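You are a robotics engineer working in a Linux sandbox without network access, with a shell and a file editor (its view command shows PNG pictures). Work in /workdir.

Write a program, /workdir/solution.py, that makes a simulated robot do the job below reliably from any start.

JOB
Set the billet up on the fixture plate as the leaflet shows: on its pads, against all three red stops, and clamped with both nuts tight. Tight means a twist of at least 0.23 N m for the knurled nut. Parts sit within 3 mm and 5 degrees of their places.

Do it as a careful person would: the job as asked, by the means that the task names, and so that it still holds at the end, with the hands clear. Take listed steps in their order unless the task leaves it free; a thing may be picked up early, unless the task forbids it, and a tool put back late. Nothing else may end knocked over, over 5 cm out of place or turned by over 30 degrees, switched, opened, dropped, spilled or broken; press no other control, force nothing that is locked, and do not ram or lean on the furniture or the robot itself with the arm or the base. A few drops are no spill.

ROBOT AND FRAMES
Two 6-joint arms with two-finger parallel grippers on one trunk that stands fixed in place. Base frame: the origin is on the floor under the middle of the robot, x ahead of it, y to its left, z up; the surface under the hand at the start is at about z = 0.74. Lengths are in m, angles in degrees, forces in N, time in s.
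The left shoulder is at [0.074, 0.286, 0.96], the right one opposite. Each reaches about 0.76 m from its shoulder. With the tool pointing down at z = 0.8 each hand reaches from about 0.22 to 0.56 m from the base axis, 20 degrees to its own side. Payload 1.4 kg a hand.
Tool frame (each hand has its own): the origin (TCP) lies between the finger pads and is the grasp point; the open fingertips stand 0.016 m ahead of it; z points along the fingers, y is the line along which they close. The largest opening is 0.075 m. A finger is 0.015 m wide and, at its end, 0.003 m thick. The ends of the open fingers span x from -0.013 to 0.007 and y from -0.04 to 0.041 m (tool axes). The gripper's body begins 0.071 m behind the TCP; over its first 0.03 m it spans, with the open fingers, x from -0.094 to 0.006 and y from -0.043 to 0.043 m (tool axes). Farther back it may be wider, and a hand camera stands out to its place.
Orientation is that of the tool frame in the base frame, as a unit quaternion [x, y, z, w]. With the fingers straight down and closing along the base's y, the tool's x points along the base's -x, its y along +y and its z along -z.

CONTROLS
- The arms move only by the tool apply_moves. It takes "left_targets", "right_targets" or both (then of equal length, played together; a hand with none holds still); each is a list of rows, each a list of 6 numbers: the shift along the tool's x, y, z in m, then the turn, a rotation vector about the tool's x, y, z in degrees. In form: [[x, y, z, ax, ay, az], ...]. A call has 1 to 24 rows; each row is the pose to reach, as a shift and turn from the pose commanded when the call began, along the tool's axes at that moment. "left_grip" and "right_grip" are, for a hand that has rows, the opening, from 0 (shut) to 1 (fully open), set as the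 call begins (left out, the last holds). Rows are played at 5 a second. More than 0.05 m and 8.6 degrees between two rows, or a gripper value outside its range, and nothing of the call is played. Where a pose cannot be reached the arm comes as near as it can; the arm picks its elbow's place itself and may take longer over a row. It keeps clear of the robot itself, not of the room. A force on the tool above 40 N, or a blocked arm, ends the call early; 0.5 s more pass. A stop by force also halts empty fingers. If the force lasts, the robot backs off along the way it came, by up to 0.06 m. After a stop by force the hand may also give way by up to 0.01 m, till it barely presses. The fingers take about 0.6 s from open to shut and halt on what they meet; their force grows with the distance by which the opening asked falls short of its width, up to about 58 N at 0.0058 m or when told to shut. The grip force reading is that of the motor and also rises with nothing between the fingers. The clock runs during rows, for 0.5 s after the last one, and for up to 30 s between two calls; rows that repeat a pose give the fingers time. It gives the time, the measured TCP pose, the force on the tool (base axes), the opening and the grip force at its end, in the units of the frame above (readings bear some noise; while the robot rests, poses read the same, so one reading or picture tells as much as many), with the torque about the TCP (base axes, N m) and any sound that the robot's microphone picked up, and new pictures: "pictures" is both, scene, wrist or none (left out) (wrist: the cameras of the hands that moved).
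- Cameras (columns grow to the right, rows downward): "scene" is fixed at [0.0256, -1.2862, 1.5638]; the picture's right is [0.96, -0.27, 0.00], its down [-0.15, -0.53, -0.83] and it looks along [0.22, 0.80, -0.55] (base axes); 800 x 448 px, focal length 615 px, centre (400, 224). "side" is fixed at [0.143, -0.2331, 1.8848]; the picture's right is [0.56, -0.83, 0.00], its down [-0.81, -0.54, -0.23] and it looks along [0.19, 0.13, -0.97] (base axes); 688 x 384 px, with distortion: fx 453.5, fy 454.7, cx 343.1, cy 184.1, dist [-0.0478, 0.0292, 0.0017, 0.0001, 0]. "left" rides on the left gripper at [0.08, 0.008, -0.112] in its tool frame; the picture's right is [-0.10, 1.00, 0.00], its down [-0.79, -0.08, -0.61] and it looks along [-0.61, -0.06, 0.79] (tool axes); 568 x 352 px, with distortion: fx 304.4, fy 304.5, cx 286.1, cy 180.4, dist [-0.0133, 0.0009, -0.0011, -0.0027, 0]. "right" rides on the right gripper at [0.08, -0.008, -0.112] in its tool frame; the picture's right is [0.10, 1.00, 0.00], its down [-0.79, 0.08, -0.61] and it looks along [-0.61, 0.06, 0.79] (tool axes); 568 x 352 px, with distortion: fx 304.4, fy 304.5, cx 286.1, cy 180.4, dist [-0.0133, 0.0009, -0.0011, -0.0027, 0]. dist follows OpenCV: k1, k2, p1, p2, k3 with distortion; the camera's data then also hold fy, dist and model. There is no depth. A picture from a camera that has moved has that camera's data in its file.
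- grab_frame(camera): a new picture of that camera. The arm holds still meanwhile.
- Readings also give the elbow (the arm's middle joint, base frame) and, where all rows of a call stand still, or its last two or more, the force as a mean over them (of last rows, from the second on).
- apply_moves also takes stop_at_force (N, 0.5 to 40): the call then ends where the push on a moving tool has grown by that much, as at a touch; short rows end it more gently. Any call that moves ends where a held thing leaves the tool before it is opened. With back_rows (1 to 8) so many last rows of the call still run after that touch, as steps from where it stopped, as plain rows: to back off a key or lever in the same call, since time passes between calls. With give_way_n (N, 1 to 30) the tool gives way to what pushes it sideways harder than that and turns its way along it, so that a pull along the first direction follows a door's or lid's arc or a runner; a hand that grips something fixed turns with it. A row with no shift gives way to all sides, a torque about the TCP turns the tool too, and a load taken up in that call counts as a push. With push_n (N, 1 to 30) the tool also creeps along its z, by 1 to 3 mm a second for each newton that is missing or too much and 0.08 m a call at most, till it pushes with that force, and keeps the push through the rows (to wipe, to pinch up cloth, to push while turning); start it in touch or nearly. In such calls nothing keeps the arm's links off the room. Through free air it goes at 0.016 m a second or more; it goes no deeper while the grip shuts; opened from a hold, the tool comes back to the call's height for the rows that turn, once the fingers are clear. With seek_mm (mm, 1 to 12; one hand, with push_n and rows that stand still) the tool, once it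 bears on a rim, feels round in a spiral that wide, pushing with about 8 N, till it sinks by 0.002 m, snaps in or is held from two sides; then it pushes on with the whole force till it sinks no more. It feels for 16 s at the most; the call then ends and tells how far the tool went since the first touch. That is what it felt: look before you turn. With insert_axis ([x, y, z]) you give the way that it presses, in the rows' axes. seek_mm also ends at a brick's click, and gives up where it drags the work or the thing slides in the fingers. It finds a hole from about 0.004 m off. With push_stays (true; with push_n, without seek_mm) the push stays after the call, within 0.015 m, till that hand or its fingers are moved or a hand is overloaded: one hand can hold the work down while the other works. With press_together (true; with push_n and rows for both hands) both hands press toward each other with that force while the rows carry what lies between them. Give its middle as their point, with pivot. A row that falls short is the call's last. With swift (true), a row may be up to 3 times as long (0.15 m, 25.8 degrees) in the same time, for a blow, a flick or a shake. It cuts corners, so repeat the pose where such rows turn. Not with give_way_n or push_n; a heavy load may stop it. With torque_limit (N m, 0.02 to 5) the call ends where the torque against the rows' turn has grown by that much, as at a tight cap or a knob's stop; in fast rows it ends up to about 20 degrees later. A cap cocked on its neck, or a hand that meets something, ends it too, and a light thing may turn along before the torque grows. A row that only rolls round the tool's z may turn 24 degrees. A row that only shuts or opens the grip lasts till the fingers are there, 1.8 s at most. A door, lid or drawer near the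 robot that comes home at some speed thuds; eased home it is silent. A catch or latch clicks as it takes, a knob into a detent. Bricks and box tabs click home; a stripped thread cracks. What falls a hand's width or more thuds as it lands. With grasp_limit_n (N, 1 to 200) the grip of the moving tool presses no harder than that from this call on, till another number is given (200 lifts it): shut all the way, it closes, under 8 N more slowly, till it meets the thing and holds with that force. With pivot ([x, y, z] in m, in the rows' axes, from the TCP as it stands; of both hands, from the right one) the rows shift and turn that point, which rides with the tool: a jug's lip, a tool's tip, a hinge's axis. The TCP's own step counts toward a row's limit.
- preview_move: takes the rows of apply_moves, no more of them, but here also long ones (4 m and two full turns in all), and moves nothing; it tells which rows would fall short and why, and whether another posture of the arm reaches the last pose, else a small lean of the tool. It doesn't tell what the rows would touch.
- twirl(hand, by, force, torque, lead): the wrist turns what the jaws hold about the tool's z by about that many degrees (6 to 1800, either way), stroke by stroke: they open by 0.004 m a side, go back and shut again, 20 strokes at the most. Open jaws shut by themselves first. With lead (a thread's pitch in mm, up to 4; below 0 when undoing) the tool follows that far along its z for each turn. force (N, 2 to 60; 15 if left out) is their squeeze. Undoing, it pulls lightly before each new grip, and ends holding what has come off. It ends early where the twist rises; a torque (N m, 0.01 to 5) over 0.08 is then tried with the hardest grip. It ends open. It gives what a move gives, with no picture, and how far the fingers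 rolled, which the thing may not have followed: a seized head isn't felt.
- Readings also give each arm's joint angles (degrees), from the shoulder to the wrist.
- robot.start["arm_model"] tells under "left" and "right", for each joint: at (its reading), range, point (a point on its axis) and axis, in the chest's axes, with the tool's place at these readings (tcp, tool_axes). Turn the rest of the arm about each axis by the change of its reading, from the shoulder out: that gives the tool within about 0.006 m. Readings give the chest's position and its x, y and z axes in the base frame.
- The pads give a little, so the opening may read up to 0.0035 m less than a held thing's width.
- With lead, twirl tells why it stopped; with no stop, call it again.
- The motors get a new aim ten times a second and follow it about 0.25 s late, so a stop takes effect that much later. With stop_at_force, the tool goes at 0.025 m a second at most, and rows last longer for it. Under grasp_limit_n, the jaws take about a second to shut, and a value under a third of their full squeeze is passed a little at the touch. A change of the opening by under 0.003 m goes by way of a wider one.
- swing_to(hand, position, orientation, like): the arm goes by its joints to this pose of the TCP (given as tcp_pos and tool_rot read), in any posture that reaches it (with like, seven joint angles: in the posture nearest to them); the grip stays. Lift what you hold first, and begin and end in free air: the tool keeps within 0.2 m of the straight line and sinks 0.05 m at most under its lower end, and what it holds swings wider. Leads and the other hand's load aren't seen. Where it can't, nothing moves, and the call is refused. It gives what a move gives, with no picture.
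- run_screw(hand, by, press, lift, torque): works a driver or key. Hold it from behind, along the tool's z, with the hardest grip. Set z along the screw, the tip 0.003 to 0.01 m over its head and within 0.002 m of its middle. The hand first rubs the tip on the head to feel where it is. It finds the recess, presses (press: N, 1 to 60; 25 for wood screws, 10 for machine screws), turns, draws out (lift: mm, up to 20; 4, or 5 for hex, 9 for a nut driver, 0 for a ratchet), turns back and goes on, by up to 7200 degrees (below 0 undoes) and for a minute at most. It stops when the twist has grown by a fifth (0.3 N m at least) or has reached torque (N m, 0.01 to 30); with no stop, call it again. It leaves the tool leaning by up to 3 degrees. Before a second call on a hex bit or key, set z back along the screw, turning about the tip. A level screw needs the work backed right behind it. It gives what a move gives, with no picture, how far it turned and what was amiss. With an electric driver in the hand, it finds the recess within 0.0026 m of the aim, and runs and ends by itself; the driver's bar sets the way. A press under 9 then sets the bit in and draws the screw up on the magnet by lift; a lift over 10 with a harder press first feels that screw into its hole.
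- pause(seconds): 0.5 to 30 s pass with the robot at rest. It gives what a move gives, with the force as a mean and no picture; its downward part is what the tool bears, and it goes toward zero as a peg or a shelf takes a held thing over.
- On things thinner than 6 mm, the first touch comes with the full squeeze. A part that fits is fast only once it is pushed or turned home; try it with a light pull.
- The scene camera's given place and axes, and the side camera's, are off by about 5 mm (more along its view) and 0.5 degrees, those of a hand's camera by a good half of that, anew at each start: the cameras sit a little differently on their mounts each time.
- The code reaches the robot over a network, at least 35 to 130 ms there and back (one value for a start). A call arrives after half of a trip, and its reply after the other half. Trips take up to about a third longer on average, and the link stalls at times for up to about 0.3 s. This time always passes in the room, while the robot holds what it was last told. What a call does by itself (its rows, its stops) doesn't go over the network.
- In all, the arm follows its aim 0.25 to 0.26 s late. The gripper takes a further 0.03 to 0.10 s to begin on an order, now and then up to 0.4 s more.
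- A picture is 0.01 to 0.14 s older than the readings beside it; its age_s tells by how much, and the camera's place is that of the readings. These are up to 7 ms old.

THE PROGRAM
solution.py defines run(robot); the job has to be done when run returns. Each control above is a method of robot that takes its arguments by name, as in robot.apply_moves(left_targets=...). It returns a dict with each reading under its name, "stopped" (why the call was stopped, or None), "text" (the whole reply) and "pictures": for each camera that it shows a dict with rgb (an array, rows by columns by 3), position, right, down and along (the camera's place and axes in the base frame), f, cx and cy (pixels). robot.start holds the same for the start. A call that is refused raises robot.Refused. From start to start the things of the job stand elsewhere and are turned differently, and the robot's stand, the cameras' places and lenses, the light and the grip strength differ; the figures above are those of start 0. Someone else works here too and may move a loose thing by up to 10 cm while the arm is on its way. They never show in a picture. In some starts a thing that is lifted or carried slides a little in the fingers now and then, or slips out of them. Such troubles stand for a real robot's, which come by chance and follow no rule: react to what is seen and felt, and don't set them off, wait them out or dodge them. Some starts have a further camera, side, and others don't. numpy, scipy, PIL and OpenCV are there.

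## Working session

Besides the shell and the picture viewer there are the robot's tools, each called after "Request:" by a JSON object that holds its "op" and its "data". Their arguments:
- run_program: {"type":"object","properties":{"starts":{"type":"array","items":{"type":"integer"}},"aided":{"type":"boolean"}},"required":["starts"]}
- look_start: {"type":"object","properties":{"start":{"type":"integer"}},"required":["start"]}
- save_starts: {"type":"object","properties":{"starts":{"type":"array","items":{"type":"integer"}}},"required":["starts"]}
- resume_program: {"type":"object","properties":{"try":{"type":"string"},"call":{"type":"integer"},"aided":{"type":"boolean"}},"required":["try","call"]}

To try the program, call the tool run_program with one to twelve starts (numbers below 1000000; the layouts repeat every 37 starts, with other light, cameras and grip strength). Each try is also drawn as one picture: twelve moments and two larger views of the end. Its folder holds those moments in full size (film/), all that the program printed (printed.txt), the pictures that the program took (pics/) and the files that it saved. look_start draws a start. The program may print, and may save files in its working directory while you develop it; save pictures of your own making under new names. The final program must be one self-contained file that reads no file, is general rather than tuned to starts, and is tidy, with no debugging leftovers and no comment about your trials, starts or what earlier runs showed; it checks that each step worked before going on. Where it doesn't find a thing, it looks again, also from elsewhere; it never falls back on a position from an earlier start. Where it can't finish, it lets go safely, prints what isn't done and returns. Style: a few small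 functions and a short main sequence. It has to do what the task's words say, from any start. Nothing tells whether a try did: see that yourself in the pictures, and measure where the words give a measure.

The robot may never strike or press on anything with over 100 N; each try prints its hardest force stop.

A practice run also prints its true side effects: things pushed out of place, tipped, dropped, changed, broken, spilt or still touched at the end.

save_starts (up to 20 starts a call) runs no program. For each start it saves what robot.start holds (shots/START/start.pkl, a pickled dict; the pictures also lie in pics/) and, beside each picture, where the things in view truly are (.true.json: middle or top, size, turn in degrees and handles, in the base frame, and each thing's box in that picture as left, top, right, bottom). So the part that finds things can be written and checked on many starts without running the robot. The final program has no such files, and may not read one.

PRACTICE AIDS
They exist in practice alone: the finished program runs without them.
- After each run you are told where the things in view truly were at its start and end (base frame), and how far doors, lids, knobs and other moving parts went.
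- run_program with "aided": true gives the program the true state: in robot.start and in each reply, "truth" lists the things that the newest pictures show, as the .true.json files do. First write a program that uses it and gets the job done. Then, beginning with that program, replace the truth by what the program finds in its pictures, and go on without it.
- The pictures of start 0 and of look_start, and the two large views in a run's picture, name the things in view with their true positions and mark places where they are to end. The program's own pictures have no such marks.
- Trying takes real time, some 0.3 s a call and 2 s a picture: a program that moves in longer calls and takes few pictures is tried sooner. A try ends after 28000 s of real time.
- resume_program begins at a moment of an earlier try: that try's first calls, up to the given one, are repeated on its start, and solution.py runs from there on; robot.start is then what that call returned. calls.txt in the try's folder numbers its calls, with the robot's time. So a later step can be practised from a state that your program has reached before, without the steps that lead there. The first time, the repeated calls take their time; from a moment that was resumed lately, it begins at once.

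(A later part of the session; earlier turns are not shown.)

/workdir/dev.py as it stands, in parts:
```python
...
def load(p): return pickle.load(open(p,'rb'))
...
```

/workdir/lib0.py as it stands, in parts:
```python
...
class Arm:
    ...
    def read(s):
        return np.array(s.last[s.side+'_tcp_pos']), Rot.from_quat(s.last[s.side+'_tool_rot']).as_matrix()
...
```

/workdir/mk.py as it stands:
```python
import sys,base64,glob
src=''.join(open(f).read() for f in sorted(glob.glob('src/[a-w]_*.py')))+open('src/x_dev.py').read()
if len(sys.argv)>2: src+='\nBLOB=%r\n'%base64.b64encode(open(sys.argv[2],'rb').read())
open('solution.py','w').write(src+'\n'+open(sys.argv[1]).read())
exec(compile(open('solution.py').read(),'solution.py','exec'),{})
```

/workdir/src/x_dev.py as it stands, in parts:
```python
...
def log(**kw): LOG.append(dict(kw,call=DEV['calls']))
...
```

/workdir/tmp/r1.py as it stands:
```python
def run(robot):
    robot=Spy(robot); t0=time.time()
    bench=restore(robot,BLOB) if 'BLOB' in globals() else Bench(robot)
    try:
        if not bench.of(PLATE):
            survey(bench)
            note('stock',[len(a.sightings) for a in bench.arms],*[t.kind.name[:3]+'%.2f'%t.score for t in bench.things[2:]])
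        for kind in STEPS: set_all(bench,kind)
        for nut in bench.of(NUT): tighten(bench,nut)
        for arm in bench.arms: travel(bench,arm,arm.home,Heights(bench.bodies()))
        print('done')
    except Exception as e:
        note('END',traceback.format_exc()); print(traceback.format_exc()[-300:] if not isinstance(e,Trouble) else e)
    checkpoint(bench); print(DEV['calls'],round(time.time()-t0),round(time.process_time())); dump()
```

```bash
cd /workdir && cat src/h_plan.py src/i_bench.py
```

```text
# ---------------------------------------------------------------- planning grasps

GRIP, TIP_CORNERS = np.array([0.0015, 0, 0.012]), np.array([[0.0065, 0, 0.016], [-0.0045, 0, 0.014]])
FINGER_SKIN = np.concatenate([solid.skin(0.006) for solid in FINGERS[1]])
BODY_SKIN = np.concatenate([solid.skin(0.016) for solid in PALM + [CAMERA]])
GAP = 0.016


def hand_points(opening):
    finger = FINGER_SKIN + [0, opening / 2, 0]
    return np.concatenate([finger, finger * [1, -1, 1]])


class Heights:
    """A map of how high the bodies stand, with each of the margins around them."""

    STEP, CORNER, MARGINS = 0.002, np.array([-0.2, -0.9]), np.array([0.002, 0.004, 0.006, 0.01, 0.016])

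    def __init__(self, bodies):
        heights = np.full((600, 900), TABLE, np.float32)
        for solid, place in bodies:
            corners = apply(place, solid.corners)
            mask = np.zeros(heights.shape, np.uint8)
            cv2.fillConvexPoly(mask, cv2.convexHull(self.cells(corners)[:, ::-1].astype(np.int32)), 1)
            heights[mask > 0] = np.maximum(heights[mask > 0], corners[:, 2].max())
        discs = (cv2.getStructuringElement(cv2.MORPH_ELLIPSE, (2 * round(m / self.STEP) + 1,) * 2) for m in self.MARGINS)
        self.maps = np.dstack([cv2.dilate(heights, disc) for disc in discs])

    def cells(self, points):
        return np.clip(np.round((points[:, :2] - self.CORNER) / self.STEP).astype(int), 0, [599, 899])

    def margin(self, points, over=0.0):
        """The widest margin with which all the points stay that far over everything; 0 if there is none."""
        i, j = self.cells(points).T
        return np.max(self.MARGINS * np.all(self.maps[i, j] < points[:, 2:] - over, axis=0))

    def clearance(self, tool, opening, over=0.001):
        return min(self.margin(apply(tool, hand_points(opening)), over), self.margin(apply(tool, BODY_SKIN), over + 0.002))


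@functools.lru_cache(maxsize=20000)
def hold(kind, spin, tilt, flip, along):
    """The tool's pose in the frame of a part that it grips."""
    axes = pointing(spin + flip, tilt)
    tips = max(*((GRIP - TIP_CORNERS) @ axes[2]), 0.003)
    return pose(turn("z", spin) @ [along / 1000, 0, kind.low + tips] - axes @ GRIP, axes)


class Grasp:
    """A pose of an arm's tool at a part, with the widest gap for which there is room; cost is None if it cannot be."""

    def __init__(self, arm, tool, width, lift, heights):
        self.arm, self.tool, self.cost = arm, tool, None
        if tool[2, 2] < -0.3 and (room := arm.room(tool)) > 3 and arm.room(raised(tool, lift)) > 2:
            for gap, extra in ((GAP, 0), (GAP / 2, 3)):
                self.opening = min(width + gap, FULL_OPENING)
                if clearance := heights.clearance(tool, self.opening):
                    lean, roll = np.degrees(np.arccos(min(-tool[2, 2], 1))), arm.joints(tool)[5]
                    self.cost = (lean / 25) ** 2 + (max(20 - room, 0) / 10) ** 2 + (roll / 100) ** 2 + (0.006 / clearance) ** 2 + extra
                    break


def grasps(arms, kind, place, heights, lift, skew=(0, 0, 0)):
    """The best grasp of a part at this place, for each arm and way of holding it."""
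    best, up = {}, place[2, :3]
    spins = (heading(up), heading(up) + 180) if kind.round and abs(up[2]) < 0.9 else kind.spins
    tilts = range(-55, 75, 5) if up[2] > 0.9 else range(-180, 180, 5)
    for way in itertools.product(arms, tilts, (0, 180) if kind is STRAP else (0,), kind.along):
        arm, tilt, flip, along = way
        for spin in spins:
            tool = hold(kind, spin, tilt, flip, along)
            tool = moved(tool, apply(tool, GRIP), np.r_[0, 0, 0, skew]) if any(skew) else tool
            grasp = Grasp(arm, place @ tool, kind.width + 0.01 * any(skew), lift, heights)
            if grasp.cost is not None:
                grasp.cost += 1.5 * (along != kind.along[0])
                if way not in best or grasp.cost < best[way].cost:
                    best[way] = grasp
    return best


def pickups(bench, thing):
    """The grasps of a thing where it is, if need be a little high. The billet may be met askew: it lines up as the fingers shut."""
    kind, heights, best = thing.kind, Heights(bench.bodies(thing)), {}
    yaws, rolls = ((0, -8, 8, -15, 15, -22, 22), (0, -6, 6, -12, 12)) if kind is BILLET else ((0,), (0,))
    variants = itertools.product(yaws, rolls, {0, 0.007 if kind is BILLET else kind.drop})
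    for extra, yaw, roll, rise in sorted(((yaw / 7) ** 2 + (roll / 5) ** 2 + 500 * rise, yaw, roll, rise) for yaw, roll, rise in variants):
        if not (roll and rise) and extra < min((grasp.cost for grasp in best.values()), default=np.inf) + 4:
            for way, grasp in grasps(bench.arms, kind, raised(thing.place, rise), heights, 0.02, (roll, 0, yaw)).items():
                grasp.cost += extra
                if way not in best or grasp.cost < best[way].cost:
                    best[way] = grasp
    return best


def rests(bench, thing):
    """Places where a part may be put down to be gripped anew, each with its cost."""
    kind, heights, spots = thing.kind, Heights(bench.bodies(thing)), []
    ring = np.array([turn("z", a)[0] * r for a in range(0, 360, 15) for r in (0.01, 0.025, 0.035 if kind.round else 0.05)])
    grid = [np.array([x, y, TABLE]) for x in bench.plate[0, 3] + np.arange(-0.125, 0.16, 0.025) for y in np.arange(-0.45, 0.46, 0.025)]
    for spot in sorted(grid, key=lambda p: sum(np.linalg.norm(p - arm.base) ** 4 for arm in bench.arms)):
        if heights.margin(spot + ring, -0.001) >= 0.006 and all(np.linalg.norm(spot - other) > 0.09 for other in spots):
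            spots.append(spot)
    turned = [pose(spot, turn("z", yaw)) for spot in spots[:8] for yaw in range(0, 360, 30)]
    places = [(6 if kind in PEGS else 3, place) for place in (turned[::12] if kind.round else turned)]
    if kind in PEGS:
        holes = [bench.plate @ seat for peg_kind in PEGS for seat in peg_kind.seats]
        places += [(3, hole) for hole in holes if heights.margin(raised(hole, 0.015)[None, :3, 3]) >= 0.01]
    if kind.round and thing.place[2, 2] < 0.9:
        places += [(3, kind.laid(spot, 90)) for spot in turned]
        places += [(5, kind.laid(spot, 110)) for spot in turned]
    return places


class Move:
    """One carrying of a thing to a place; pick and put are the tool's poses on it at the two ends."""

    def __init__(self, thing, pick, place, put):
        self.thing, self.arm, self.origin, self.place = thing, pick.arm, thing.place, place
        self.pick, self.put = inv(thing.place) @ pick.tool, inv(raised(place, thing.kind.drop)) @ put.tool
        self.openings = pick.opening, put.opening


def first_move(bench, thing, starts, seat, ends):
    """The first move on the cheapest route of a thing to a seat, straight or by way of rests."""
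    kind, onward = thing.kind, {way: (grasp.cost, seat, grasp) for way, grasp in ends.items()}
    cheapest = lambda ways: min([(ways[w].cost + onward[w][0], w) for w in ways if w in onward], key=lambda c: c[0], default=(np.inf, None))
    if cheapest(starts)[0] > 9:
        heights = Heights(bench.bodies(thing))
        stops = [(cost, place, grasps(bench.arms, kind, raised(place, kind.drop), heights, 0.02)) for cost, place in rests(bench, thing)]
        for cost, place, ways in stops * 3:
            cost += cheapest(ways)[0]
            onward.update({w: (cost + g.cost, place, g) for w, g in ways.items() if cost + g.cost < onward.get(w, [np.inf])[0]})
    cost, way = cheapest(starts)
    if way is None:
        return None
    note("plan", kind.name, way[0].side, way[1:], round(starts[way].cost, 1), round(cost, 1), "direct" if onward[way][1] is seat else np.round(onward[way][1][:3, [3, 2]].T, 2).tolist())
    return Move(thing, starts[way], *onward[way][1:])


def plan(bench, kind, doubt):
    """Pairs the loose parts of a kind with the free seats, and gives the next move. `doubt` varies the choice."""
    things, seats, random = bench.loose(kind), bench.free_seats(kind), np.random.default_rng(doubt)
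    starts = [pickups(bench, thing) for thing in things]
    for grasp in (grasp for ways in starts for grasp in ways.values()):
        grasp.cost += random.uniform(0, min(doubt, 4))
    near = lambda seat: next((thing for thing in things if thing.covers(seat[:3, 3], 0.004)), None)
    ends = [grasps(bench.arms, kind, raised(seat, kind.drop), Heights(bench.bodies(near(seat))), kind.entry + 0.008) for seat in seats]
    ends = [{way: grasp for way, grasp in ways.items() if kind is not BILLET or way[3] == 0} for ways in ends]
    cost = lambda i, j: min([starts[i][way].cost + ends[j][way].cost for way in starts[i] if way in ends[j]], default=99)
    order = min(itertools.permutations(range(len(seats)), len(things)), key=lambda p: sum(cost(*pair) for pair in enumerate(p)))
    for i, j in sorted(enumerate(order), key=lambda pair: (cost(*pair) < 9, cost(*pair))):
        if near(seats[j]) in (None, things[i]) and (move := first_move(bench, things[i], starts[i], seats[j], ends[j])):
            return move
    return None


def dragged(thing, point, shift):
    """The places through which a thing slides, trailing and turning, when a point of it is dragged so far."""
    places, steps = [thing.place], round(np.linalg.norm(shift) / 0.006)
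    for at in point + np.arange(steps)[:, None] * shift / steps:
        lever = (at - apply(places[-1], [0, 0, thing.kind.height / 2])) * [1, 1, 0]
        spin = np.cross(lever, shift / steps) / (lever @ lever + 0.035**2)
        places.append(pose(shift / steps) @ moved(places[-1], at, np.r_[0, 0, 0, np.degrees(spin)]))
    return places


def plan_drag(bench, thing):
    """How to drag a thing with shut fingertips on its top to where it can be gripped: the arm, its pose there, the shift."""
    kind, heights, choices = thing.kind, Heights(bench.bodies(thing)), []
    around, top = Heights(bench.bodies()), apply(thing.place, kind.corners)[:, 2].max()
    for along in (0,) if kind.round else (0, -0.03, 0.03):
        point = np.r_[(thing.centre + along * thing.place[:3, 0])[:2], top]
        presses = []
        for arm, yaw, tilt in itertools.product(bench.arms, range(0, 360, 15), range(-50, 65, 5)):
            axes = pointing(yaw, tilt)
            tool = pose(point - axes @ max(TIP_CORNERS, key=lambda corner: -axes[2] @ corner), axes)
            if (cost := Grasp(arm, raised(tool, 0.003), -GAP / 2, 0.01, around).cost) is not None:
                presses.append((cost, arm, tool))
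        presses.sort(key=lambda press: press[0])
        for angle, length in itertools.product(range(0, 360, 20), (0.025, 0.05, 0.09)):
            shift = turn("z", angle)[:, 0] * length
            places = dragged(thing, point, shift)
            if all(heights.margin(apply(place, kind.skin), -0.003) for place in places[2:]):
                free = lambda arm, tool: all(Grasp(arm, pose(shift * k + UP * 0.002) @ tool, -GAP / 2, 0, heights).cost is not None for k in (1.2, 0.8, 0.4))
                if press := next((press for press in presses if free(*press[1:])), None):
                    far = min(np.linalg.norm(places[-1][:3, 3] - arm.base) for arm in bench.arms)
                    ahead = sorted(grasp.cost for grasp in grasps(bench.arms, kind, raised(places[-1], kind.drop), heights, 0.02).values())
                    choices.append((np.mean((ahead + [20] * 3)[:3]) + 60 * far + 0.5 * press[0], *press[1:], shift))
    if not choices:
        raise Trouble(f"no way was found to carry the {kind.name}")
    note("drag plan", *[(round(c[0], 1), c[1].side, np.round(c[3], 3)) for c in sorted(choices, key=lambda c: c[0])[:3]])
    return min(choices, key=lambda choice: choice[0])[1:]


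# ---------------------------------------------------------------- the bench and what is on it

TABLE_AREA = np.array([0.51, -0.06]), (0.39, 0.66)
REACH = 0.8


class Bench:
    """The arms, and what is known of the things before them."""

    def __init__(self, robot):
        self.arms = [Arm(robot, side) for side in ("right", "left")]
        self.things = [Thing(TRUNK, pose())]
        self.misses = []  # kind and point of each part that was looked or felt for in vain

    def of(self, *kinds):
        return [thing for thing in self.things if thing.kind in kinds]

    def loose(self, kind):
        return [thing for thing in self.of(kind) if not thing.seated]

    def free_seats(self, kind):
        seats = [self.plate @ seat for seat in kind.seats]
        return [seat for seat in seats if not any(thing.seated and thing.covers(seat[:3, 3]) for thing in self.of(kind))]

    @property
    def plate(self):
        return self.of(PLATE)[0].place

    def seat_of(self, thing, height=0.003):
        """The free seat that a thing is in or at most this far over, or None."""
        for seat in self.free_seats(thing.kind):
            seat = thing.kind.like(seat, thing.place)
            miss = np.abs(untwist(inv(seat) @ thing.place))
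            if max(miss[:2]) < (0.002 if thing.kind is BILLET else 0.0026) and miss[2] < height and max(miss[3:]) < 3:
                return seat
        return None

    def bodies(self, without=None):
        return [(solid, thing.place) for thing in self.things if thing is not without for solid in thing.kind.shape]

    def blockers(self, point, kind):
        """The bodies that may hide a part of this kind at this point."""
        near = [thing for thing in self.things if thing.kind is not kind and thing.covers(point, 0.07)]
        return [(solid, thing.place) for thing in near for solid in thing.kind.shape]

    def supports(self, kind, point, lying):
        """The heights on which a part at this point may rest, and whether it is in a seat of its own kind."""
        seats = [(seat, 0.012 if kind in (STRAP, BILLET) else 0.005, True) for seat in self.free_seats(kind) if kind in STEPS]
        seats += [(self.plate @ seat, 0.005, False) for other in PEGS if kind in PEGS for seat in other.seats]
        for seat, reach, own in seats:
            if not lying and np.linalg.norm(seat[:2, 3] - point[:2]) < reach:
                return [seat[2, 3]], own
        under = [thing for thing in self.of(PLATE, RACK, STAND, BILLET) if thing.covers(point, -0.002) and kind in STEPS and thing.kind is not kind]
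        top = max([PLATE_TOP if thing.kind is PLATE else thing.place[2, 3] + thing.kind.height for thing in under], default=TABLE)
        for holder in self.of(RACK if kind in PEGS else STAND if kind is WASHER else None):
            if not lying and holder.covers(point, 0.014):
                return [(holder.place @ holder.kind.seats[0])[2, 3], top], False
        return [top], False


def hints(bench, kind, views, centre, half, count, on_plate):
    """Spots where a part of this kind may be: strength, pose, whether it lies, and the level that it was sought on.

    Colour gives most. Grey parts are also sought by their edges where they have the leaflet or the plate behind them.
    """
    for (lying, colour, size, height), level in itertools.product(SIGNS[kind], TABLE + np.arange(6 if on_plate else 2) * 0.02):
        yield from ((*hint, lying, level) for hint in patches(views, colour, size, np.r_[centre[:2], level + height], half, count))
    if kind is PILLAR:
        yield from ((*hint, False, TABLE) for hint in silhouettes(views, kind, raised(pose(), TABLE), centre, half, count))
    if on_plate and kind in (PILLAR, WASHER):
        low, high = np.maximum(centre[:2] - half, bench.plate[:2, 3] - (0.08, 0.15)), np.minimum(centre[:2] + half, bench.plate[:2, 3] + (0.08, 0.15))
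        for level, yaw in [(PLATE_TOP, yaw) for yaw in range(0, 360, 15)] if kind is PILLAR else [(PLATE_TOP, 0), (bench.of(BILLET)[0].place[2, 3] + BILLET.height, 0)]:
            resting = kind.laid(pose(UP * level, turn("z", yaw)), 90 * (kind is PILLAR))
            yield from ((*hint, kind is PILLAR, level) for hint in silhouettes(views, kind, resting, (low + high) / 2, (high - low) / 2, 1 if kind is PILLAR else count))
    if on_plate:
        yield from ((0.8, seat, False, seat[2, 3]) for seat in bench.free_seats(kind))


def candidates(bench, kind, views, centre, half, count, on_plate=False):
    """What looks like this kind in the views around `centre` and is no other known thing; the best first."""
    found = []
    others = [thing for thing in bench.things if (thing.kind is not kind or thing.seated)
              and not (thing.kind in (RACK, STAND) and kind.round) and not (on_plate and thing.kind in (PLATE, BILLET))]
    for strength, hint, lying, level in hints(bench, kind, views, centre, half, count, on_plate):
        point = hint[:3, 3]
        supports, own = bench.supports(kind, point, lying)
        taken = not (own and on_plate) and any(thing.covers(point, 0.003) for thing in others)
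        if taken or kind in STEPS and min(np.linalg.norm((point - arm.base)[:2]) for arm in bench.arms) > REACH:
            continue
        for spot in (pose([*point[:2], z], hint[:3, :3]) for z in supports if abs(z - level) < 0.012):
            if seeing := best_views(views, kind, kind.laid(spot, 90 * lying)):
                place, score = best_posture(kind, spot, lying, seeing, bench.blockers(point, kind) * kind.round)
                misled = sum(other is kind and np.linalg.norm(where[:2] - point[:2]) < 0.012 for other, where in bench.misses)
                found.append(Thing(kind, place, strength * score * 0.6**misled))
    return sorted(found, key=lambda thing: -thing.score)


def take_stock(bench, kind, views, centre, half, on_plate=False):
    """Brings what is known of one kind up to date with these views."""
    wanted = len(bench.free_seats(kind)) if kind in STEPS else 1
    known = bench.loose(kind)
    for thing in known:
        if seeing := best_views(views, kind, thing.place):
            thing.score = min(thing.score, 0.7 * measure(kind, thing.place, seeing, 0.008, blockers=bench.blockers(thing.centre, kind))[1].max())
    found = candidates(bench, kind, views, centre, half, wanted + (8 if kind.round else 2), on_plate) if wanted else []
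    bench.things = [thing for thing in bench.things if thing not in known]
    for thing in sorted(known + found, key=lambda t: -t.score):
        if len(bench.loose(kind)) < wanted and thing.score > 0.25 and not any(other.covers(thing.centre, 0.006) for other in bench.loose(kind)):
            bench.things.append(thing)
```

```bash
cd /workdir && cat src/j_move.py src/k_do.py src/x_dev.py
```

```text
# ---------------------------------------------------------------- moving about and looking

SIGHT = np.array([-0.34, 0, 0.94])  # in the tool frame: the camera's best line of sight past the fingers
RINGS = ((0.24, -7, (-50, -15, 20, 55)), (0.31, 4, (40, 0, -40)), (0.38, 15, (-50, -15, 20, 55)), (0.45, 27, (35, 0, -35)))


def travel(bench, arm, end, heights, cargo=np.zeros((0, 3))):
    """Takes the tool up, across and down to a pose, as low as is safe. `cargo`: points of what it holds."""
    for other in bench.arms:
        if other is not arm and not other.parked and end is not arm.home:
            travel(bench, other, other.home, heights)
    points, start, best = np.concatenate([hand_points(arm.reading("opening")), BODY_SKIN, cargo]), arm.target, (-1, None)
    for height, pulled_in in itertools.product((0.8, 0.83, 0.86, 0.89, 0.93, 0.97), (False, True)):
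        stops = [arm.within_reach(raised(tool, max(z - tool[2, 3], 0))) for tool, z in ((start, max(height, min(end[2, 3], 0.93))), (end, height))]
        if pulled_in:
            stops.insert(1, arm.polar(-np.sign(arm.base[1]) * heading(start[:3, 3] + end[:3, 3] - 2 * arm.base), 0.36, height, 0))
        path = stops[:1] + [tool for a, b in zip(stops, stops[1:]) for tool in arm.arc(a, b)]
        margin = min(heights.margin(apply(tool, points), 0.018) for tool in path)
        best = max(best, (margin, path), key=lambda b: b[0])
        if margin == Heights.MARGINS[-1]:
            break
    path, arm.parked, arm.bias = best[1], False, np.zeros(6)
    if not ((path[0][2, 3] < start[2, 3] + 0.002 or arm.line(path[0], 0.02)) and arm.regain_aim() and arm.glide(path[1:])
            and (path[-1][2, 3] < end[2, 3] + 0.002 or arm.line(end, 0.02))):
        raise Trouble(f"the {arm.side} arm was stopped on its way: {arm.reply['stopped'] or 'out of reach'}")
    arm.parked = end is arm.home


def viewpoint(arms, point, heights, used, nearest):
    """The best arm and pose for seeing the point near and unhidden, from another side than the eyes in `used`."""
    sights, choices = [(point - eye) / np.linalg.norm(point - eye) for eye in used], []
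    for yaw, pitch in itertools.product(range(0, 360, 15), range(-30, 50, 10)):
        axes = pointing(yaw, pitch)
        apart = min([np.linalg.norm(axes @ SIGHT - sight) for sight in sights], default=1)
        for arm, distance in itertools.product(arms, nearest + np.array([0, 0.04, 0.09, 0.15, 0.23])):
            cost = distance / 0.06 + 4 * (1 + axes[2] @ SIGHT) + 5 * max(0.7 - apart, 0) + abs(wrap(yaw - heading(point - arm.base))) / 90
            choices.append((cost, arm, pose(point - axes @ (distance * SIGHT + arm.mount[:3, 3]), axes)))
    for _, arm, tool in sorted(choices, key=lambda c: c[0]):
        if arm.room(tool) > 3 and all(heights.clearance(tool, opening, 0.03) > 0.012 for opening in (FULL_OPENING, 0.04, 0)):
            if heights.margin(np.linspace(point, (tool @ arm.mount)[:3, 3], 40)[6:], -0.004):
                return arm, tool
    raise Trouble("there is no place to look from")


def look_at(bench, arms, point, nearest, count=1, used=()):
    """Takes close pictures of a point from different sides."""
    heights, views = Heights(bench.bodies()), []
    for _ in range(count):
        arm, tool = viewpoint(arms, point, heights, [*used, *(view.eye for view in views)], nearest)
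        travel(bench, arm, tool, heights)
        views.append(arm.look())
    return views


def scan(bench):
    """Pictures of all the table, from high over it."""
    views = []
    for arm in bench.arms:
        arm.swing(raised(arm.target, max(0.97 - arm.target[2, 3], 0)))
        arm.regain_aim()
        arm.swing(arm.home)
    for arm in bench.arms:
        for radius, pitch, angles in RINGS:
            for inward in angles:
                arm.swing(arm.polar(inward, radius, 0.97, pitch))
                views.append(arm.look())
        arm.swing(arm.home)
        arm.parked = True
    return views


def circle_plate(arm, centre, count):
    """Pictures of the plate with the arm in varied postures."""
    random, views = np.random.default_rng(2), []
    while len(views) < count:
        yaw = heading(centre - arm.base) + (-1) ** len(views) * random.uniform(20, 100)
        axes = pointing(yaw, random.uniform(-35, 45), random.uniform(-15, 15))
        tool = pose(centre + axes @ (SIGHT * random.uniform(0.19, 0.3) / min(axes[2] @ SIGHT, -0.1) - arm.mount[:3, 3]), axes)
        hand = apply(tool, np.vstack([BODY_SKIN, np.zeros(3)]))
        if arm.room(tool) > 3 and axes[2] @ SIGHT < -0.6 and hand[:, 2].min() > 0.885 and hand[:, 0].min() > 0.15 and hand[:, 0].max() < centre[0] + 0.17:
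            arm.swing(tool)
            views.append(arm.look())
    arm.swing(arm.home)
    return views


def get_bearings(bench, views):
    """Finds the plate and calibrates the arms on it; gives all the views with their true poses."""
    guesses = {view: guess_plate(view) for view in views}
    plate = max(guesses.values(), key=lambda guess: guess[0])[1]
    for arm in bench.arms:
        own = [view for view in views if view.arm is arm]
        arm.table, arm.tips = table_colour(own), find_fingertips(own, arm.mount)
        extra = circle_plate(arm, plate[:3, 3], 7)
        guesses.update({view: guess_plate(view) for view in extra})
        for view in sorted(own + extra, key=lambda v: -guesses[v][0])[:8]:
            arm.sight(view, guesses[view][1], (0.008, 0.006, 0.003), (0.03, 6))
        if len(arm.sightings) < 3:
            raise Trouble("the fixture plate was not found")
    plate = calibrate(bench.arms, plate)
    for arm in bench.arms:
        arm.sightings = []
    for view in guesses:
        view.arm.sight(view.arm.locate(view), plate, (0.008, 0.004), (0.005, 1))
    bench.things.append(Thing(PLATE, calibrate(bench.arms, plate)))
    return [view.arm.locate(view) for view in guesses]


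def survey(bench):
    """Finds the plate, the leaflet, the holders and the parts."""
    views = get_bearings(bench, scan(bench))
    bench.things.append(find_leaflet(views, bench.plate))
    for kind in SIGNS:
        take_stock(bench, kind, views, *TABLE_AREA)


def search(bench, kind, point=None):
    """Looks for missing parts: around the point, then wider, then over all the table."""
    def complete(least):
        return sum(thing.score > least for thing in bench.loose(kind)) >= len(bench.free_seats(kind))

    views = []
    for offsets in ([(0, 0)] * 3, [(-0.08, 0), (0, 0.11), (0.08, 0), (0, -0.11)]) if point is not None else ():
        for offset in offsets:
            views += look_at(bench, bench.arms, np.r_[point[:2] + offset, PLATE_TOP + 0.03], 0.26, used=[view.eye for view in views[-2:]])
        for other in (RACK, STAND, kind):
            take_stock(bench, other, views, point, (0.18, 0.2), other is kind)
        note("search", len(views), [(round(t.score, 2), np.round(t.centre, 3), round(t.place[2, 2], 1)) for t in bench.loose(kind)])
        if complete(0.55):
            return
    views += scan(bench)
    for other in (RACK, STAND, kind):
        take_stock(bench, other, views, *TABLE_AREA, other is kind)
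    note("search all", [(round(t.score, 2), np.round(t.centre, 3), round(t.place[2, 2], 1)) for t in bench.loose(kind)])


# ---------------------------------------------------------------- picking and placing

MISHAPS = 4  # with one kind of part, before giving up
PRESS = 0.02  # how far under a thing's top the soft arm is aimed to drag it
SQUEEZE = 100  # N: more than the fingers can give
NUDGES = [(0, 0), (0, 0), (1, 0), (-1, 0), (0, 0), (2, 0), (-2, 0), (0, 0.8), (0, -0.8), (0, 0), (3.2, 0), (-3.2, 0), (4.5, 0), (-4.5, 0)]


def study(bench, arms, thing, count, used=()):
    """Close views of a thing; a long one is seen from farther and from two sides."""
    return look_at(bench, arms, thing.centre, *((0.17, count) if thing.kind.round else (0.27, 2)), used)


def refine(bench, thing, views, slack=0.002):
    """Corrects a thing's place from views, of which the last has to show it there. `slack`: how unsure its height is."""
    place, scores = measure(thing.kind, thing.place, views, 0.004 + slack / 2, (0.02, 0.02, slack), bench.blockers(thing.centre, thing.kind))
    note("refine", np.round(scores, 2), np.round(1000 * (place - thing.place)[:3, 3], 1), arm=views[-1].arm, kind=thing.kind, place=place)
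    if min(scores[-1], scores.mean()) < 0.45:
        bench.misses.append((thing.kind, thing.centre))
        raise Trouble(f"the {thing.kind.name} is no longer where it was")
    thing.place = place


def approach(bench, move):
    """Brings the open hand over the part, and finds that again. Gives the views, or None if it lies otherwise than planned."""
    arm, thing, kind = move.arm, move.thing, move.thing.kind
    hover = arm.within_reach(raised(thing.place @ move.pick, 0.05))
    views = study(bench, [arm], thing, 1, [(hover @ arm.mount)[:3, 3]])
    arm.grip(move.openings[0])
    travel(bench, arm, hover, Heights(bench.bodies()))
    views.append(arm.look())
    found = candidates(bench, kind, views, thing.centre, (0.04 if kind.round else 0.09,) * 2, 2, bench.of(PLATE)[0].covers(thing.centre))
    found = [other for other in found if other.score > 0.45 and np.linalg.norm(other.centre - thing.centre) < 0.03]
    note("approach", [(round(f.score, 2), np.round(1000 * (f.centre - thing.centre), 1)) for f in found[:2]])
    if found:
        thing.place, thing.score = kind.like(found[0].place, thing.place), found[0].score
    refine(bench, thing, views)
    change = untwist(inv(move.origin) @ thing.place)
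    if np.linalg.norm(change[3:]) < 20 and Grasp(arm, thing.place @ move.pick, move.openings[0] - GAP, 0.02, Heights(bench.bodies(thing))).cost is not None:
        return views
    return None


def pick(bench, move, views):
    """Grips the part and lifts it a little; gives its pose in the tool frame."""
    arm, thing, kind = move.arm, move.thing, move.thing.kind
    tool = lambda: thing.place @ move.pick
    arm.settle(arm.within_reach(raised(tool(), kind.height - kind.low + 0.01)), 0.003, 3)
    arm.settle(tool(), 0.003, 2)
    refine(bench, thing, views + [arm.look()])
    if np.linalg.norm((arm.tool - tool())[:3, 3]) > 0.0012:
        arm.settle(tool(), 0.0012, 5)
    shift = apply(inv(arm.tool) @ tool(), GRIP) - GRIP
    arm.grip(0, grasp_limit_n=SQUEEZE)
    note("gripped", arm.reading("opening"), np.round(1000 * shift, 1), arm=arm)
    if not arm.holds(kind.width) or not arm.line(arm.within_reach(raised(arm.target, kind.entry + 0.014)), 0.006):
        bench.misses.append((kind, thing.centre))
        raise Trouble(f"the {kind.name} was not picked up")
    return pose(shift * [1, 0, 1]) @ inv(move.put)


def on_plate(bench, view):
    """The shift that takes a place on the plate to where this view has it."""
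    camera, plugs = sight_plate(view, bench.plate)
    note("plugs", plugs)
    return np.eye(4) if camera is None else view.pose @ inv(camera)


def check_hold(arm, kind):
    if not arm.holds(kind.width):
        raise Trouble(f"the {kind.name} slipped out of the fingers")


def line_up(bench, move, held):
    """Looks at the held part, which may have slid down, and at the plate. Gives its pose in the tool frame, and its place as this arm has it."""
    arm, kind = move.arm, move.thing.kind
    view = arm.look()
    check_hold(arm, kind)
    place = pose((on_plate(bench, view) @ move.place)[:3, 3], move.place[:3, :3])
    fits = [measure(kind, raised(view.tool @ held, -slide), [view], 0.004, (0.003, 0.003, 0.003 + slide)) for slide in np.arange(0, 0.02, 0.004)]
    seen, scores = max(fits, key=lambda f: f[1][0] + 0.2 * (f is fits[0]))
    note("line up", np.round(1000 * (place - move.place)[:3, 3], 1), np.round([f[1][0] for f in fits], 2), np.round(1000 * (inv(view.tool) @ seen - held)[:3, 3], 1), arm=arm, kind=kind, place=seen, seat=place, before=view.tool @ held)
    return inv(view.tool) @ seen if scores[0] > 0.5 else held, place


def insert(bench, move, held):
    """Lowers the part into its hole or over its stud, trying again a little to the side where it does not go."""
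    arm, kind = move.arm, move.thing.kind
    for ahead, aside in NUDGES:
        if ahead == aside == 0:
            held, place = line_up(bench, move, held)
        tool = place @ inv(held)
        tool[:3, 3] += 0.0015 * (ahead * np.cross(tool[:3, 1], UP) + aside * tool[:3, 1])
        arm.settle(raised(tool, kind.entry + 0.004))
        before = arm.tool
        arm.line(raised(tool, kind.drop - 0.004), 0.003)
        check_hold(arm, kind)
        miss = (arm.tool - tool)[:3, 3]
        note("insert", ahead, aside, np.round(1000 * (before - tool)[:2, 3], 1), np.round(1000 * (arm.tool @ held - place)[:3, 3], 1), np.round(arm.reading("contact_force")), arm=arm)
        if start_thread(bench, move, tool, place) if kind is NUT else miss[2] < kind.entry - 0.006 and np.hypot(*miss[:2]) < 0.01:
            return
        arm.line(raised(tool, kind.entry + 0.01), 0.006)
    raise Trouble(f"the {kind.name} did not go to its place")


def set_billet(bench, move, held):
    """Sets the billet on its pads a little short of the stops, then slides it against them."""
    arm, toward = move.arm, bench.plate[:3, :3] @ [1, 1, 0]
    held, place = line_up(bench, move, held)
    at = lambda press, height: pose(press * toward + height * UP) @ place @ inv(held)
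    arm.settle(at(-0.006, BILLET.entry + 0.006), 0.002, 3)
    arm.settle(at(-0.005, 0.0015), 0.002, 3)
    note("billet low", np.round(1000 * (arm.tool @ held - place)[:3, 3], 1), np.round(arm.reading("contact_force")), arm=arm)
    for press, height in ((0.02, -0.002), (0.02, -0.016), (0.005, -0.014)):
        arm.line(at(press, height), 0.003)
        note("billet", np.round(1000 * (arm.tool @ held - place)[:3, 3], 1), np.round(arm.reading("contact_force")), arm=arm)
    check_hold(arm, BILLET)


def set_down(arm, tool):
    """Lowers what the hand holds onto a level place."""
    arm.settle(raised(tool, 0.008), 0.002, 3)
    arm.line(raised(tool, -0.003), 0.003)


def let_go(arm, opening):
    arm.grip(max(opening, arm.reading("opening")))
    arm.line(arm.within_reach(raised(arm.tool, 0.05)), 0.008)


def bring(bench, move, place, held):
    """Carries the held part to just over a place."""
    kind = move.thing.kind
    travel(bench, move.arm, move.arm.within_reach(raised(place @ inv(held), kind.entry + 0.018)), Heights(bench.bodies(move.thing)), apply(held, kind.skin))


def carry(bench, move):
    """Takes one part to its seat or to a rest on the way there. After a mishap, what the hand still holds goes back."""
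    arm, thing, kind = move.arm, move.thing, move.thing.kind
    views = approach(bench, move)
    if views is None:
        return
    try:
        held = pick(bench, move, views)
        if not bench.of(PLATE)[0].covers(move.place[:3, 3]):
            bring(bench, move, move.place, held)
            set_down(arm, raised(move.place, kind.drop) @ inv(held))
        else:
            if kind is NUT:
                move.place = turning(arm, move.place @ inv(held), move.place, Heights(bench.bodies(thing)), 90)[-1] @ held
            bring(bench, move, move.place, held)
            (set_billet if kind is BILLET else insert)(bench, move, held)
        thing.place = move.place
    except Trouble:
        if arm.holds(kind.width):
            bring(bench, move, thing.place, inv(move.pick))
            set_down(arm, thing.place @ move.pick)
        else:
            thing.place = arm.tool @ inv(move.pick)
        raise
    finally:
        let_go(arm, move.openings[1])


def drag(bench, thing):
    """Drags a thing that cannot be gripped where it lies to a better place."""
    refine(bench, thing, study(bench, bench.arms, thing, 2))
    arm, tool, shift = plan_drag(bench, thing)
    arm.grip(0)
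    travel(bench, arm, arm.within_reach(raised(tool, 0.03)), Heights(bench.bodies()))
    arm.settle(raised(tool, 0.005), 0.002, 3)
    for k in (0, 0.3, 0.6, 0.9, 1.2):
        arm.line(pose(k * shift - UP * PRESS) @ tool, 0.004)
        note("drag", k, np.round(1000 * (arm.tool - tool)[:3, 3]), np.round(arm.reading("contact_force")), [(t['centre'], t['turn']) for t in arm.reply.get('truth') or [] if NAMES[thing.kind.name] == t['name']], arm=arm)
    thing.place = pose((arm.tool - tool)[:3, 3] * [1, 1, 0]) @ thing.place
    arm.line(raised(arm.tool, 0.04), 0.008)
    arm.grip(FULL_OPENING / 2)


def confirm(bench, thing):
    """Looks from two sides whether a part is in its seat."""
    views = study(bench, [arm for arm in bench.arms if not arm.parked] or bench.arms, thing, 2)
    for view in views:
        view.pose = inv(on_plate(bench, view)) @ view.pose
    refine(bench, thing, views, 0.008 if thing.kind is NUT else 0.003)
    seat = bench.seat_of(thing)
    note("confirm", seat is not None, *[np.round(untwist(inv(thing.kind.like(s, thing.place)) @ thing.place) * [1e3, 1e3, 1e3, 1, 1, 1], 1) for s in bench.free_seats(thing.kind) if np.linalg.norm((s - thing.place)[:3, 3]) < 0.02])
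    if seat is not None:
        thing.place, thing.seated = seat, True


def set_all(bench, kind):
    """Brings a part of this kind to each of its seats, looking and trying again after a mishap."""
    mishaps, lost = 0, None
    for _ in range(8 + 5 * len(kind.seats)):
        if not bench.free_seats(kind) or mishaps > MISHAPS:
            break
        checkpoint(bench)
        thing = None
        try:
            if lost is not None or not bench.loose(kind):
                point, lost = lost, None
                search(bench, kind, point)
            thing = next((t for t in bench.loose(kind) if bench.seat_of(t, 0.012 if kind is NUT else 0.003) is not None), None)
            if thing is None:
                move = plan(bench, kind, mishaps)
                thing = move.thing if move else max(bench.loose(kind), key=lambda t: t.score, default=None)
                if move is None:
                    if thing:
                        drag(bench, thing)
                    raise Trouble(f"the {kind.name} could not be gripped")
                carry(bench, move)
                continue
            if kind is NUT:
                tighten(bench, thing)
            confirm(bench, thing)
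        except Trouble as trouble:
            note("TROUBLE", trouble)
            mishaps += 1
            if thing := thing or min(bench.loose(kind), key=lambda t: t.score, default=None):
                bench.things.remove(thing)
                lost = thing.centre
    if bench.free_seats(kind):
        raise Trouble(f"a {kind.name} is not in its place")


# ---------------------------------------------------------------- the nuts

TIGHT = 0.5  # N m: twice what the job asks, as the joints' friction shows in the reading


def turning(arm, tool, stud, heights, degrees):
    """The poses through which the hand is free to turn about a stud, by so many degrees at the most."""
    poses = (moved(tool, stud[:3, 3], np.r_[np.zeros(5), angle]) for angle in np.linspace(0, degrees, abs(degrees) // 5 + 1)[1:])
    return [tool, *itertools.takewhile(lambda p: Grasp(arm, p, NUT.width, 0.03, heights).cost is not None, poses)]


def start_thread(bench, move, tool, place):
    """Turns the nut onto the end of the stud, and tries with a light pull whether it has taken."""
    arm = move.arm
    poses = turning(arm, raised(tool, 0.001), place, Heights(bench.bodies(move.thing)), -170)
    arm.glide(poses)
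    check_hold(arm, NUT)
    low = arm.tool[2, 3]
    arm.line(raised(poses[-1], 0.022), 0.006)
    taken = arm.tool[2, 3] - low < 0.006
    note("thread", 5 * len(poses), round(1000 * (arm.tool[2, 3] - low), 1), np.round(arm.reading("contact_force")), arm=arm)
    arm.glide([raised(poses[-1], 0.005)] if taken else [raised(tool, 0.02) for tool in poses[::-1]])
    return taken


def tighten(bench, nut):
    """Turns a nut down, stroke by stroke, until the twist has twice stopped the hand."""
    heights, stud = Heights(bench.bodies(nut)), pose([*nut.place[:2, 3], PLATE_TOP + NUT.seats[0][2, 3] + 0.002])
    choices = [(grasp, turning(grasp.arm, turning(grasp.arm, grasp.tool, stud, heights, 85)[-1], stud, heights, -170))
               for grasp in grasps(bench.arms, NUT, stud, heights, 0.03).values()]
    if not choices:
        raise Trouble("a nut is out of reach")
    grasp, poses = max(choices, key=lambda c: len(c[1]) / (3 + c[0].cost))
    arm, stops, turned = grasp.arm, 0, 0
    travel(bench, arm, arm.within_reach(raised(grasp.tool, 0.04)), heights)
    shift = pose(apply(on_plate(bench, arm.look()), stud[:3, 3]) - stud[:3, 3])
    poses = [shift @ tool for tool in poses]
    arm.line(shift @ grasp.tool, 0.006, opening=NUT.width + GAP)
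    note("tighten", arm.side, round(np.degrees(np.arccos(-grasp.tool[2, 2] * 0.999999))), 5 * len(poses))
    for _ in range(5000 // (5 * len(poses))):
        arm.glide(poses[min(range(len(poses)), key=lambda k: np.abs(poses[k] - arm.tool).sum())::-1])
        arm.settle(poses[0], 0.0015, 3)
        arm.grip(0, grasp_limit_n=SQUEEZE)
        if not arm.holds(NUT.width):
            break
        stops = 0 if arm.glide(poses, torque_limit=TIGHT) else stops + 1
        note("stroke", stops, round(np.linalg.norm(untwist(inv(poses[0]) @ arm.tool)[3:])), np.round(1000 * (arm.tool - poses[-1])[:3, 3], 1), arm.reading("ft_torque"), arm.reading("opening"))
        arm.grip(NUT.width + GAP)
        if stops == 2:
            break
    let_go(arm, NUT.width + GAP)
    if stops < 2:
        raise Trouble("a nut did not come tight")


import pickle, time, base64, traceback
np.set_printoptions(precision=4, suppress=True, linewidth=200, legacy='1.25')
LOG=[]; DEV={'calls':0,'robot':None}
NAMES={'pad':'rest pad','stop':'stop pin','heel pillar':'heel pillar','billet':'flat billet','strap':'strap clamp','washer':'clamp washer','nut':'knurled nut'}
KINDS={k.name:k for k in (*STEPS,RACK,STAND,PLATE,LEAFLET,TRUNK)}
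def note(*a,arm=None,**kw):
    if 'kind' in kw: kw['kind']=kw['kind'].name
    line=f"{DEV['calls']} "+' '.join(map(str,a))
    LOG.append(dict(kw,line=line,call=DEV['calls'],tool=None if arm is None else arm.tool,now=DEV.get('last',{}).get('truth') if arm else None))
    open('notes.txt','a').write(line+'\n')
def log(**kw): LOG.append(dict(kw,call=DEV['calls']))
class Spy:
    def __init__(s,robot): s.r=robot; s.start=robot.start; s.Refused=robot.Refused
    def __getattr__(s,n):
        def f(**kw):
            DEV['calls']+=1; r=getattr(s.r,n)(**kw); DEV['last']=r
            LOG.append(dict(call=DEV['calls'],fn=n,raw={k:v for k,v in r.items() if k.startswith(('left_','right_'))},rows=[len(kw.get(h+'_targets',())) for h in('left','right')]))
            odd=[l for l in r.get('text','').split('\n') if l.strip() and not l.startswith(('t:','left_','right_','chest','picture','stops so far')) and 'pics/' not in l and 'joints allow' not in l]
            if odd: note('CALL',' | '.join(odd)[:260])
            return r
        return f
_look=Arm.look
def look(self):
    v=_look(self); ok,j=cv2.imencode('.jpg',v.rgb,[cv2.IMWRITE_JPEG_QUALITY,97,cv2.IMWRITE_JPEG_SAMPLING_FACTOR,cv2.IMWRITE_JPEG_SAMPLING_FACTOR_444])
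    LOG.append(dict(view=dict(png=j,lens=v.lens,pose=v.pose,tool=v.tool,q=v.q,opening=v.opening,side=self.side),call=DEV['calls'],truth=self.reply.get('truth')))
    return v
Arm.look=look
def checkpoint(bench,name=None):
    S=dict(arms=[{k:v for k,v in A.__dict__.items() if k not in('robot','sightings','reply')} for A in bench.arms],things=[{**t.__dict__,'kind':t.kind.name} for t in bench.things],call=DEV['calls'])
    pickle.dump(S,open(f"state{DEV['calls']}.pkl",'wb')); note('--- checkpoint')
def restore(robot,blob):
    S=pickle.loads(base64.b64decode(blob)) if isinstance(blob,bytes) else blob; B=Bench.__new__(Bench); B.arms=[]; B.things=[]; DEV['calls']=S['call']; B.misses=[]
    for d in S['arms']:
        A=Arm.__new__(Arm); A.__dict__.update(d); A.robot=robot; A.sightings=[]; B.arms.append(A)
        if robot is not None: A.note(robot.start)
    for d in S['things']:
        t=Thing.__new__(Thing); t.__dict__.update(d); t.kind=KINDS[d['kind']]; B.things.append(t)
    return B
def dump(): pickle.dump(LOG,open('log.pkl','wb'))
```

```bash
cd /workdir && cat lg.py && python - <<'E'
import pickle
L=pickle.load(open('runs/026_start23/log.pkl','rb'))
for e in L[::-1]:
    if e.get('truth'):
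        for t in e['truth'][:4]: print(t)
        break
E
ls runs | tail -12; nproc; free -g
```

```text
import sys,time,pickle,glob
for f in sorted(glob.glob('src/[a-w]_*.py'))+['src/x_dev.py']: exec(open(f).read())
from dev import load,sheet,overlay
def note(*a,**k): print(*a)
np.set_printoptions(precision=2,suppress=True,linewidth=220)
def views(run,B=None):
    L=load(f'runs/{run}/log.pkl'); V={}
    for l in L:
        if 'view' in l:
            d=l['view']; rgb=cv2.imdecode(d['png'],1); K=d['lens']; p=d['pose']
            v=View(dict(rgb=rgb,f=K[0,0],fy=K[1,1],cx=K[0,2],cy=K[1,2],right=p[:3,0],down=p[:3,1],along=p[:3,2],position=p[:3,3]))
            v.tool,v.q,v.opening,v.side,v.truth=d['tool'],d['q'],d['opening'],d['side'],l['truth']; V[l['call']]=v
            if B: v.arm=B.arms[v.side=='left']; v.arm.locate(v)
    return V,[l for l in L if 'line' in l]
def state(run,call):
    ns=sorted(int(f.split('state')[-1][:-4]) for f in glob.glob(f'runs/{run}/state*.pkl'))
    return restore(None,load(f'runs/{run}/state{max([n for n in ns if n<=call],default=ns[0])}.pkl'))
def pics(run,a,b,cols=3,scale=1,name='tmp/a.png'):
    V,N=views(run); ims=[]
    for c,v in V.items():
        if a<=c<=b:
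            im=(255*(v.rgb/255)**.8).astype(np.uint8)
            for n in N:
                if n['call']==c and 'place' in n:
                    for u,w in v.project(outline(KINDS[n['kind']].shape,n['place'],v,[])[0][::2]): cv2.circle(im,(round(u),round(w)),0,(0,255,255),-1)
            cv2.putText(im,str(c),(4,16),0,.6,(255,255,0),2); ims.append(im)
    sheet(ims,cols,name,scale)
{'name': 'rest pad', 'centre': [0.52, -0.14, 0.765], 'size': [0.016, 0.016, 0.027], 'yaw': 91.0, 'tilt': 0, 'foot_top_z': [0.751, 0.778]}
{'name': 'rest pad', 'centre': [0.54, -0.06, 0.765], 'size': [0.016, 0.016, 0.027], 'yaw': -89.0, 'tilt': 0, 'foot_top_z': [0.751, 0.778]}
{'name': 'rest pad', 'centre': [0.5, -0.06, 0.765], 'size': [0.016, 0.016, 0.027], 'yaw': 2.0, 'tilt': 0, 'foot_top_z': [0.751, 0.778]}
{'name': 'stop pin', 'centre': [0.56, -0.14, 0.774], 'size': [0.016, 0.016, 0.045], 'yaw': 53.0, 'tilt': 0, 'foot_top_z': [0.751, 0.796]}
025_start28
025_start31
025_start5
026_start2
026_start23
026_start26
026_start27
026_start28
026_start31
026_start33
026_start35
026_start8
2
               total        used        free      shared  buff/cache   available
Mem:               3           0           3           0           0           3
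Swap:              0           0           0
```

```bash
cd /workdir && sed -i "s/t\['turn'\]/t['yaw']/" src/k_do.py && python mk.py tmp/r1.py && python - <<'E'
exec(open('lg.py').read())
# empty seats must not score as occupied
import glob
for run in ('026_start2','026_start33'):
    N=[l for l in load(f'runs/{run}/log.pkl') if 'line' in l]
    print(run,[ (l['call'],l['line'][:40]) for l in N if 'plan' in l['line']])
E
```

```text
026_start2 [(95, '95 plan pad left (5, 0, 0) 0.2 0.8 direc'), (128, '128 plan pad left (15, 0, 0) 0.5 1.2 dir'), (159, '159 plan pad right (20, 0, 0) 3.7 5.2 di'), (190, '190 plan stop right (5, 0, 0) 0.2 0.5 di'), (221, '221 plan stop left (10, 0, 0) 0.3 1.1 di'), (256, '256 plan stop left (40, 0, 0) 3.6 6.6 di'), (290, '290 plan billet right (20, 0, 0) 5.4 7.4'), (331, '331 plan heel pillar left (30, 0, 0) 1.8'), (365, '365 plan heel pillar right (40, 0, 0) 2.'), (399, '399 plan strap right (0, 0, -3) 0.6 1.4 '), (434, '434 plan strap right (20, 180, -3) 0.8 2'), (449, '449 plan strap right (20, 180, -3) 1.3 2'), (481, '481 plan washer right (5, 0, 0) 0.2 0.6 '), (510, '510 plan washer right (15, 0, 0) 0.5 1.4'), (540, '540 plan nut right (0, 0, 0) 0.1 0.3 dir'), (683, '683 plan nut right (40, 0, 0) 2.7 5.4 di')]
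026_start33 [(97, '97 plan pad left (0, 0, 0) 0.1 0.3 direc'), (123, '123 plan pad left (0, 0, 0) 0.1 0.7 dire'), (153, '153 plan pad left (5, 0, 0) 0.4 1.0 dire'), (188, '188 plan stop left (-50, 0, 0) 4.9 10.6 '), (194, '194 plan stop left (-80, 0, 0) 0.4 12.2 '), (215, '215 plan stop left (0, 0, 0) 0.6 1.0 dir'), (245, '245 plan stop left (20, 0, 0) 0.8 1.6 di'), (278, '278 plan stop left (-45, 0, 0) 3.4 7.6 d'), (304, '304 plan billet right (20, 0, 0) 1.0 4.1'), (344, '344 plan heel pillar left (0, 0, 0) 0.1 '), (374, '374 plan heel pillar left (30, 0, 0) 1.6'), (448, '448 plan strap right (0, 0, -3) 0.3 0.9 '), (479, '479 plan strap right (15, 180, -3) 2.1 3'), (512, '512 plan washer right (25, 0, 0) 1.1 2.5'), (539, '539 plan washer right (25, 0, 0) 1.1 2.5'), (573, '573 plan nut right (0, 0, 0) 0.2 0.3 dir'), (708, '708 plan nut right (15, 0, 0) 0.5 1.0 di')]
```

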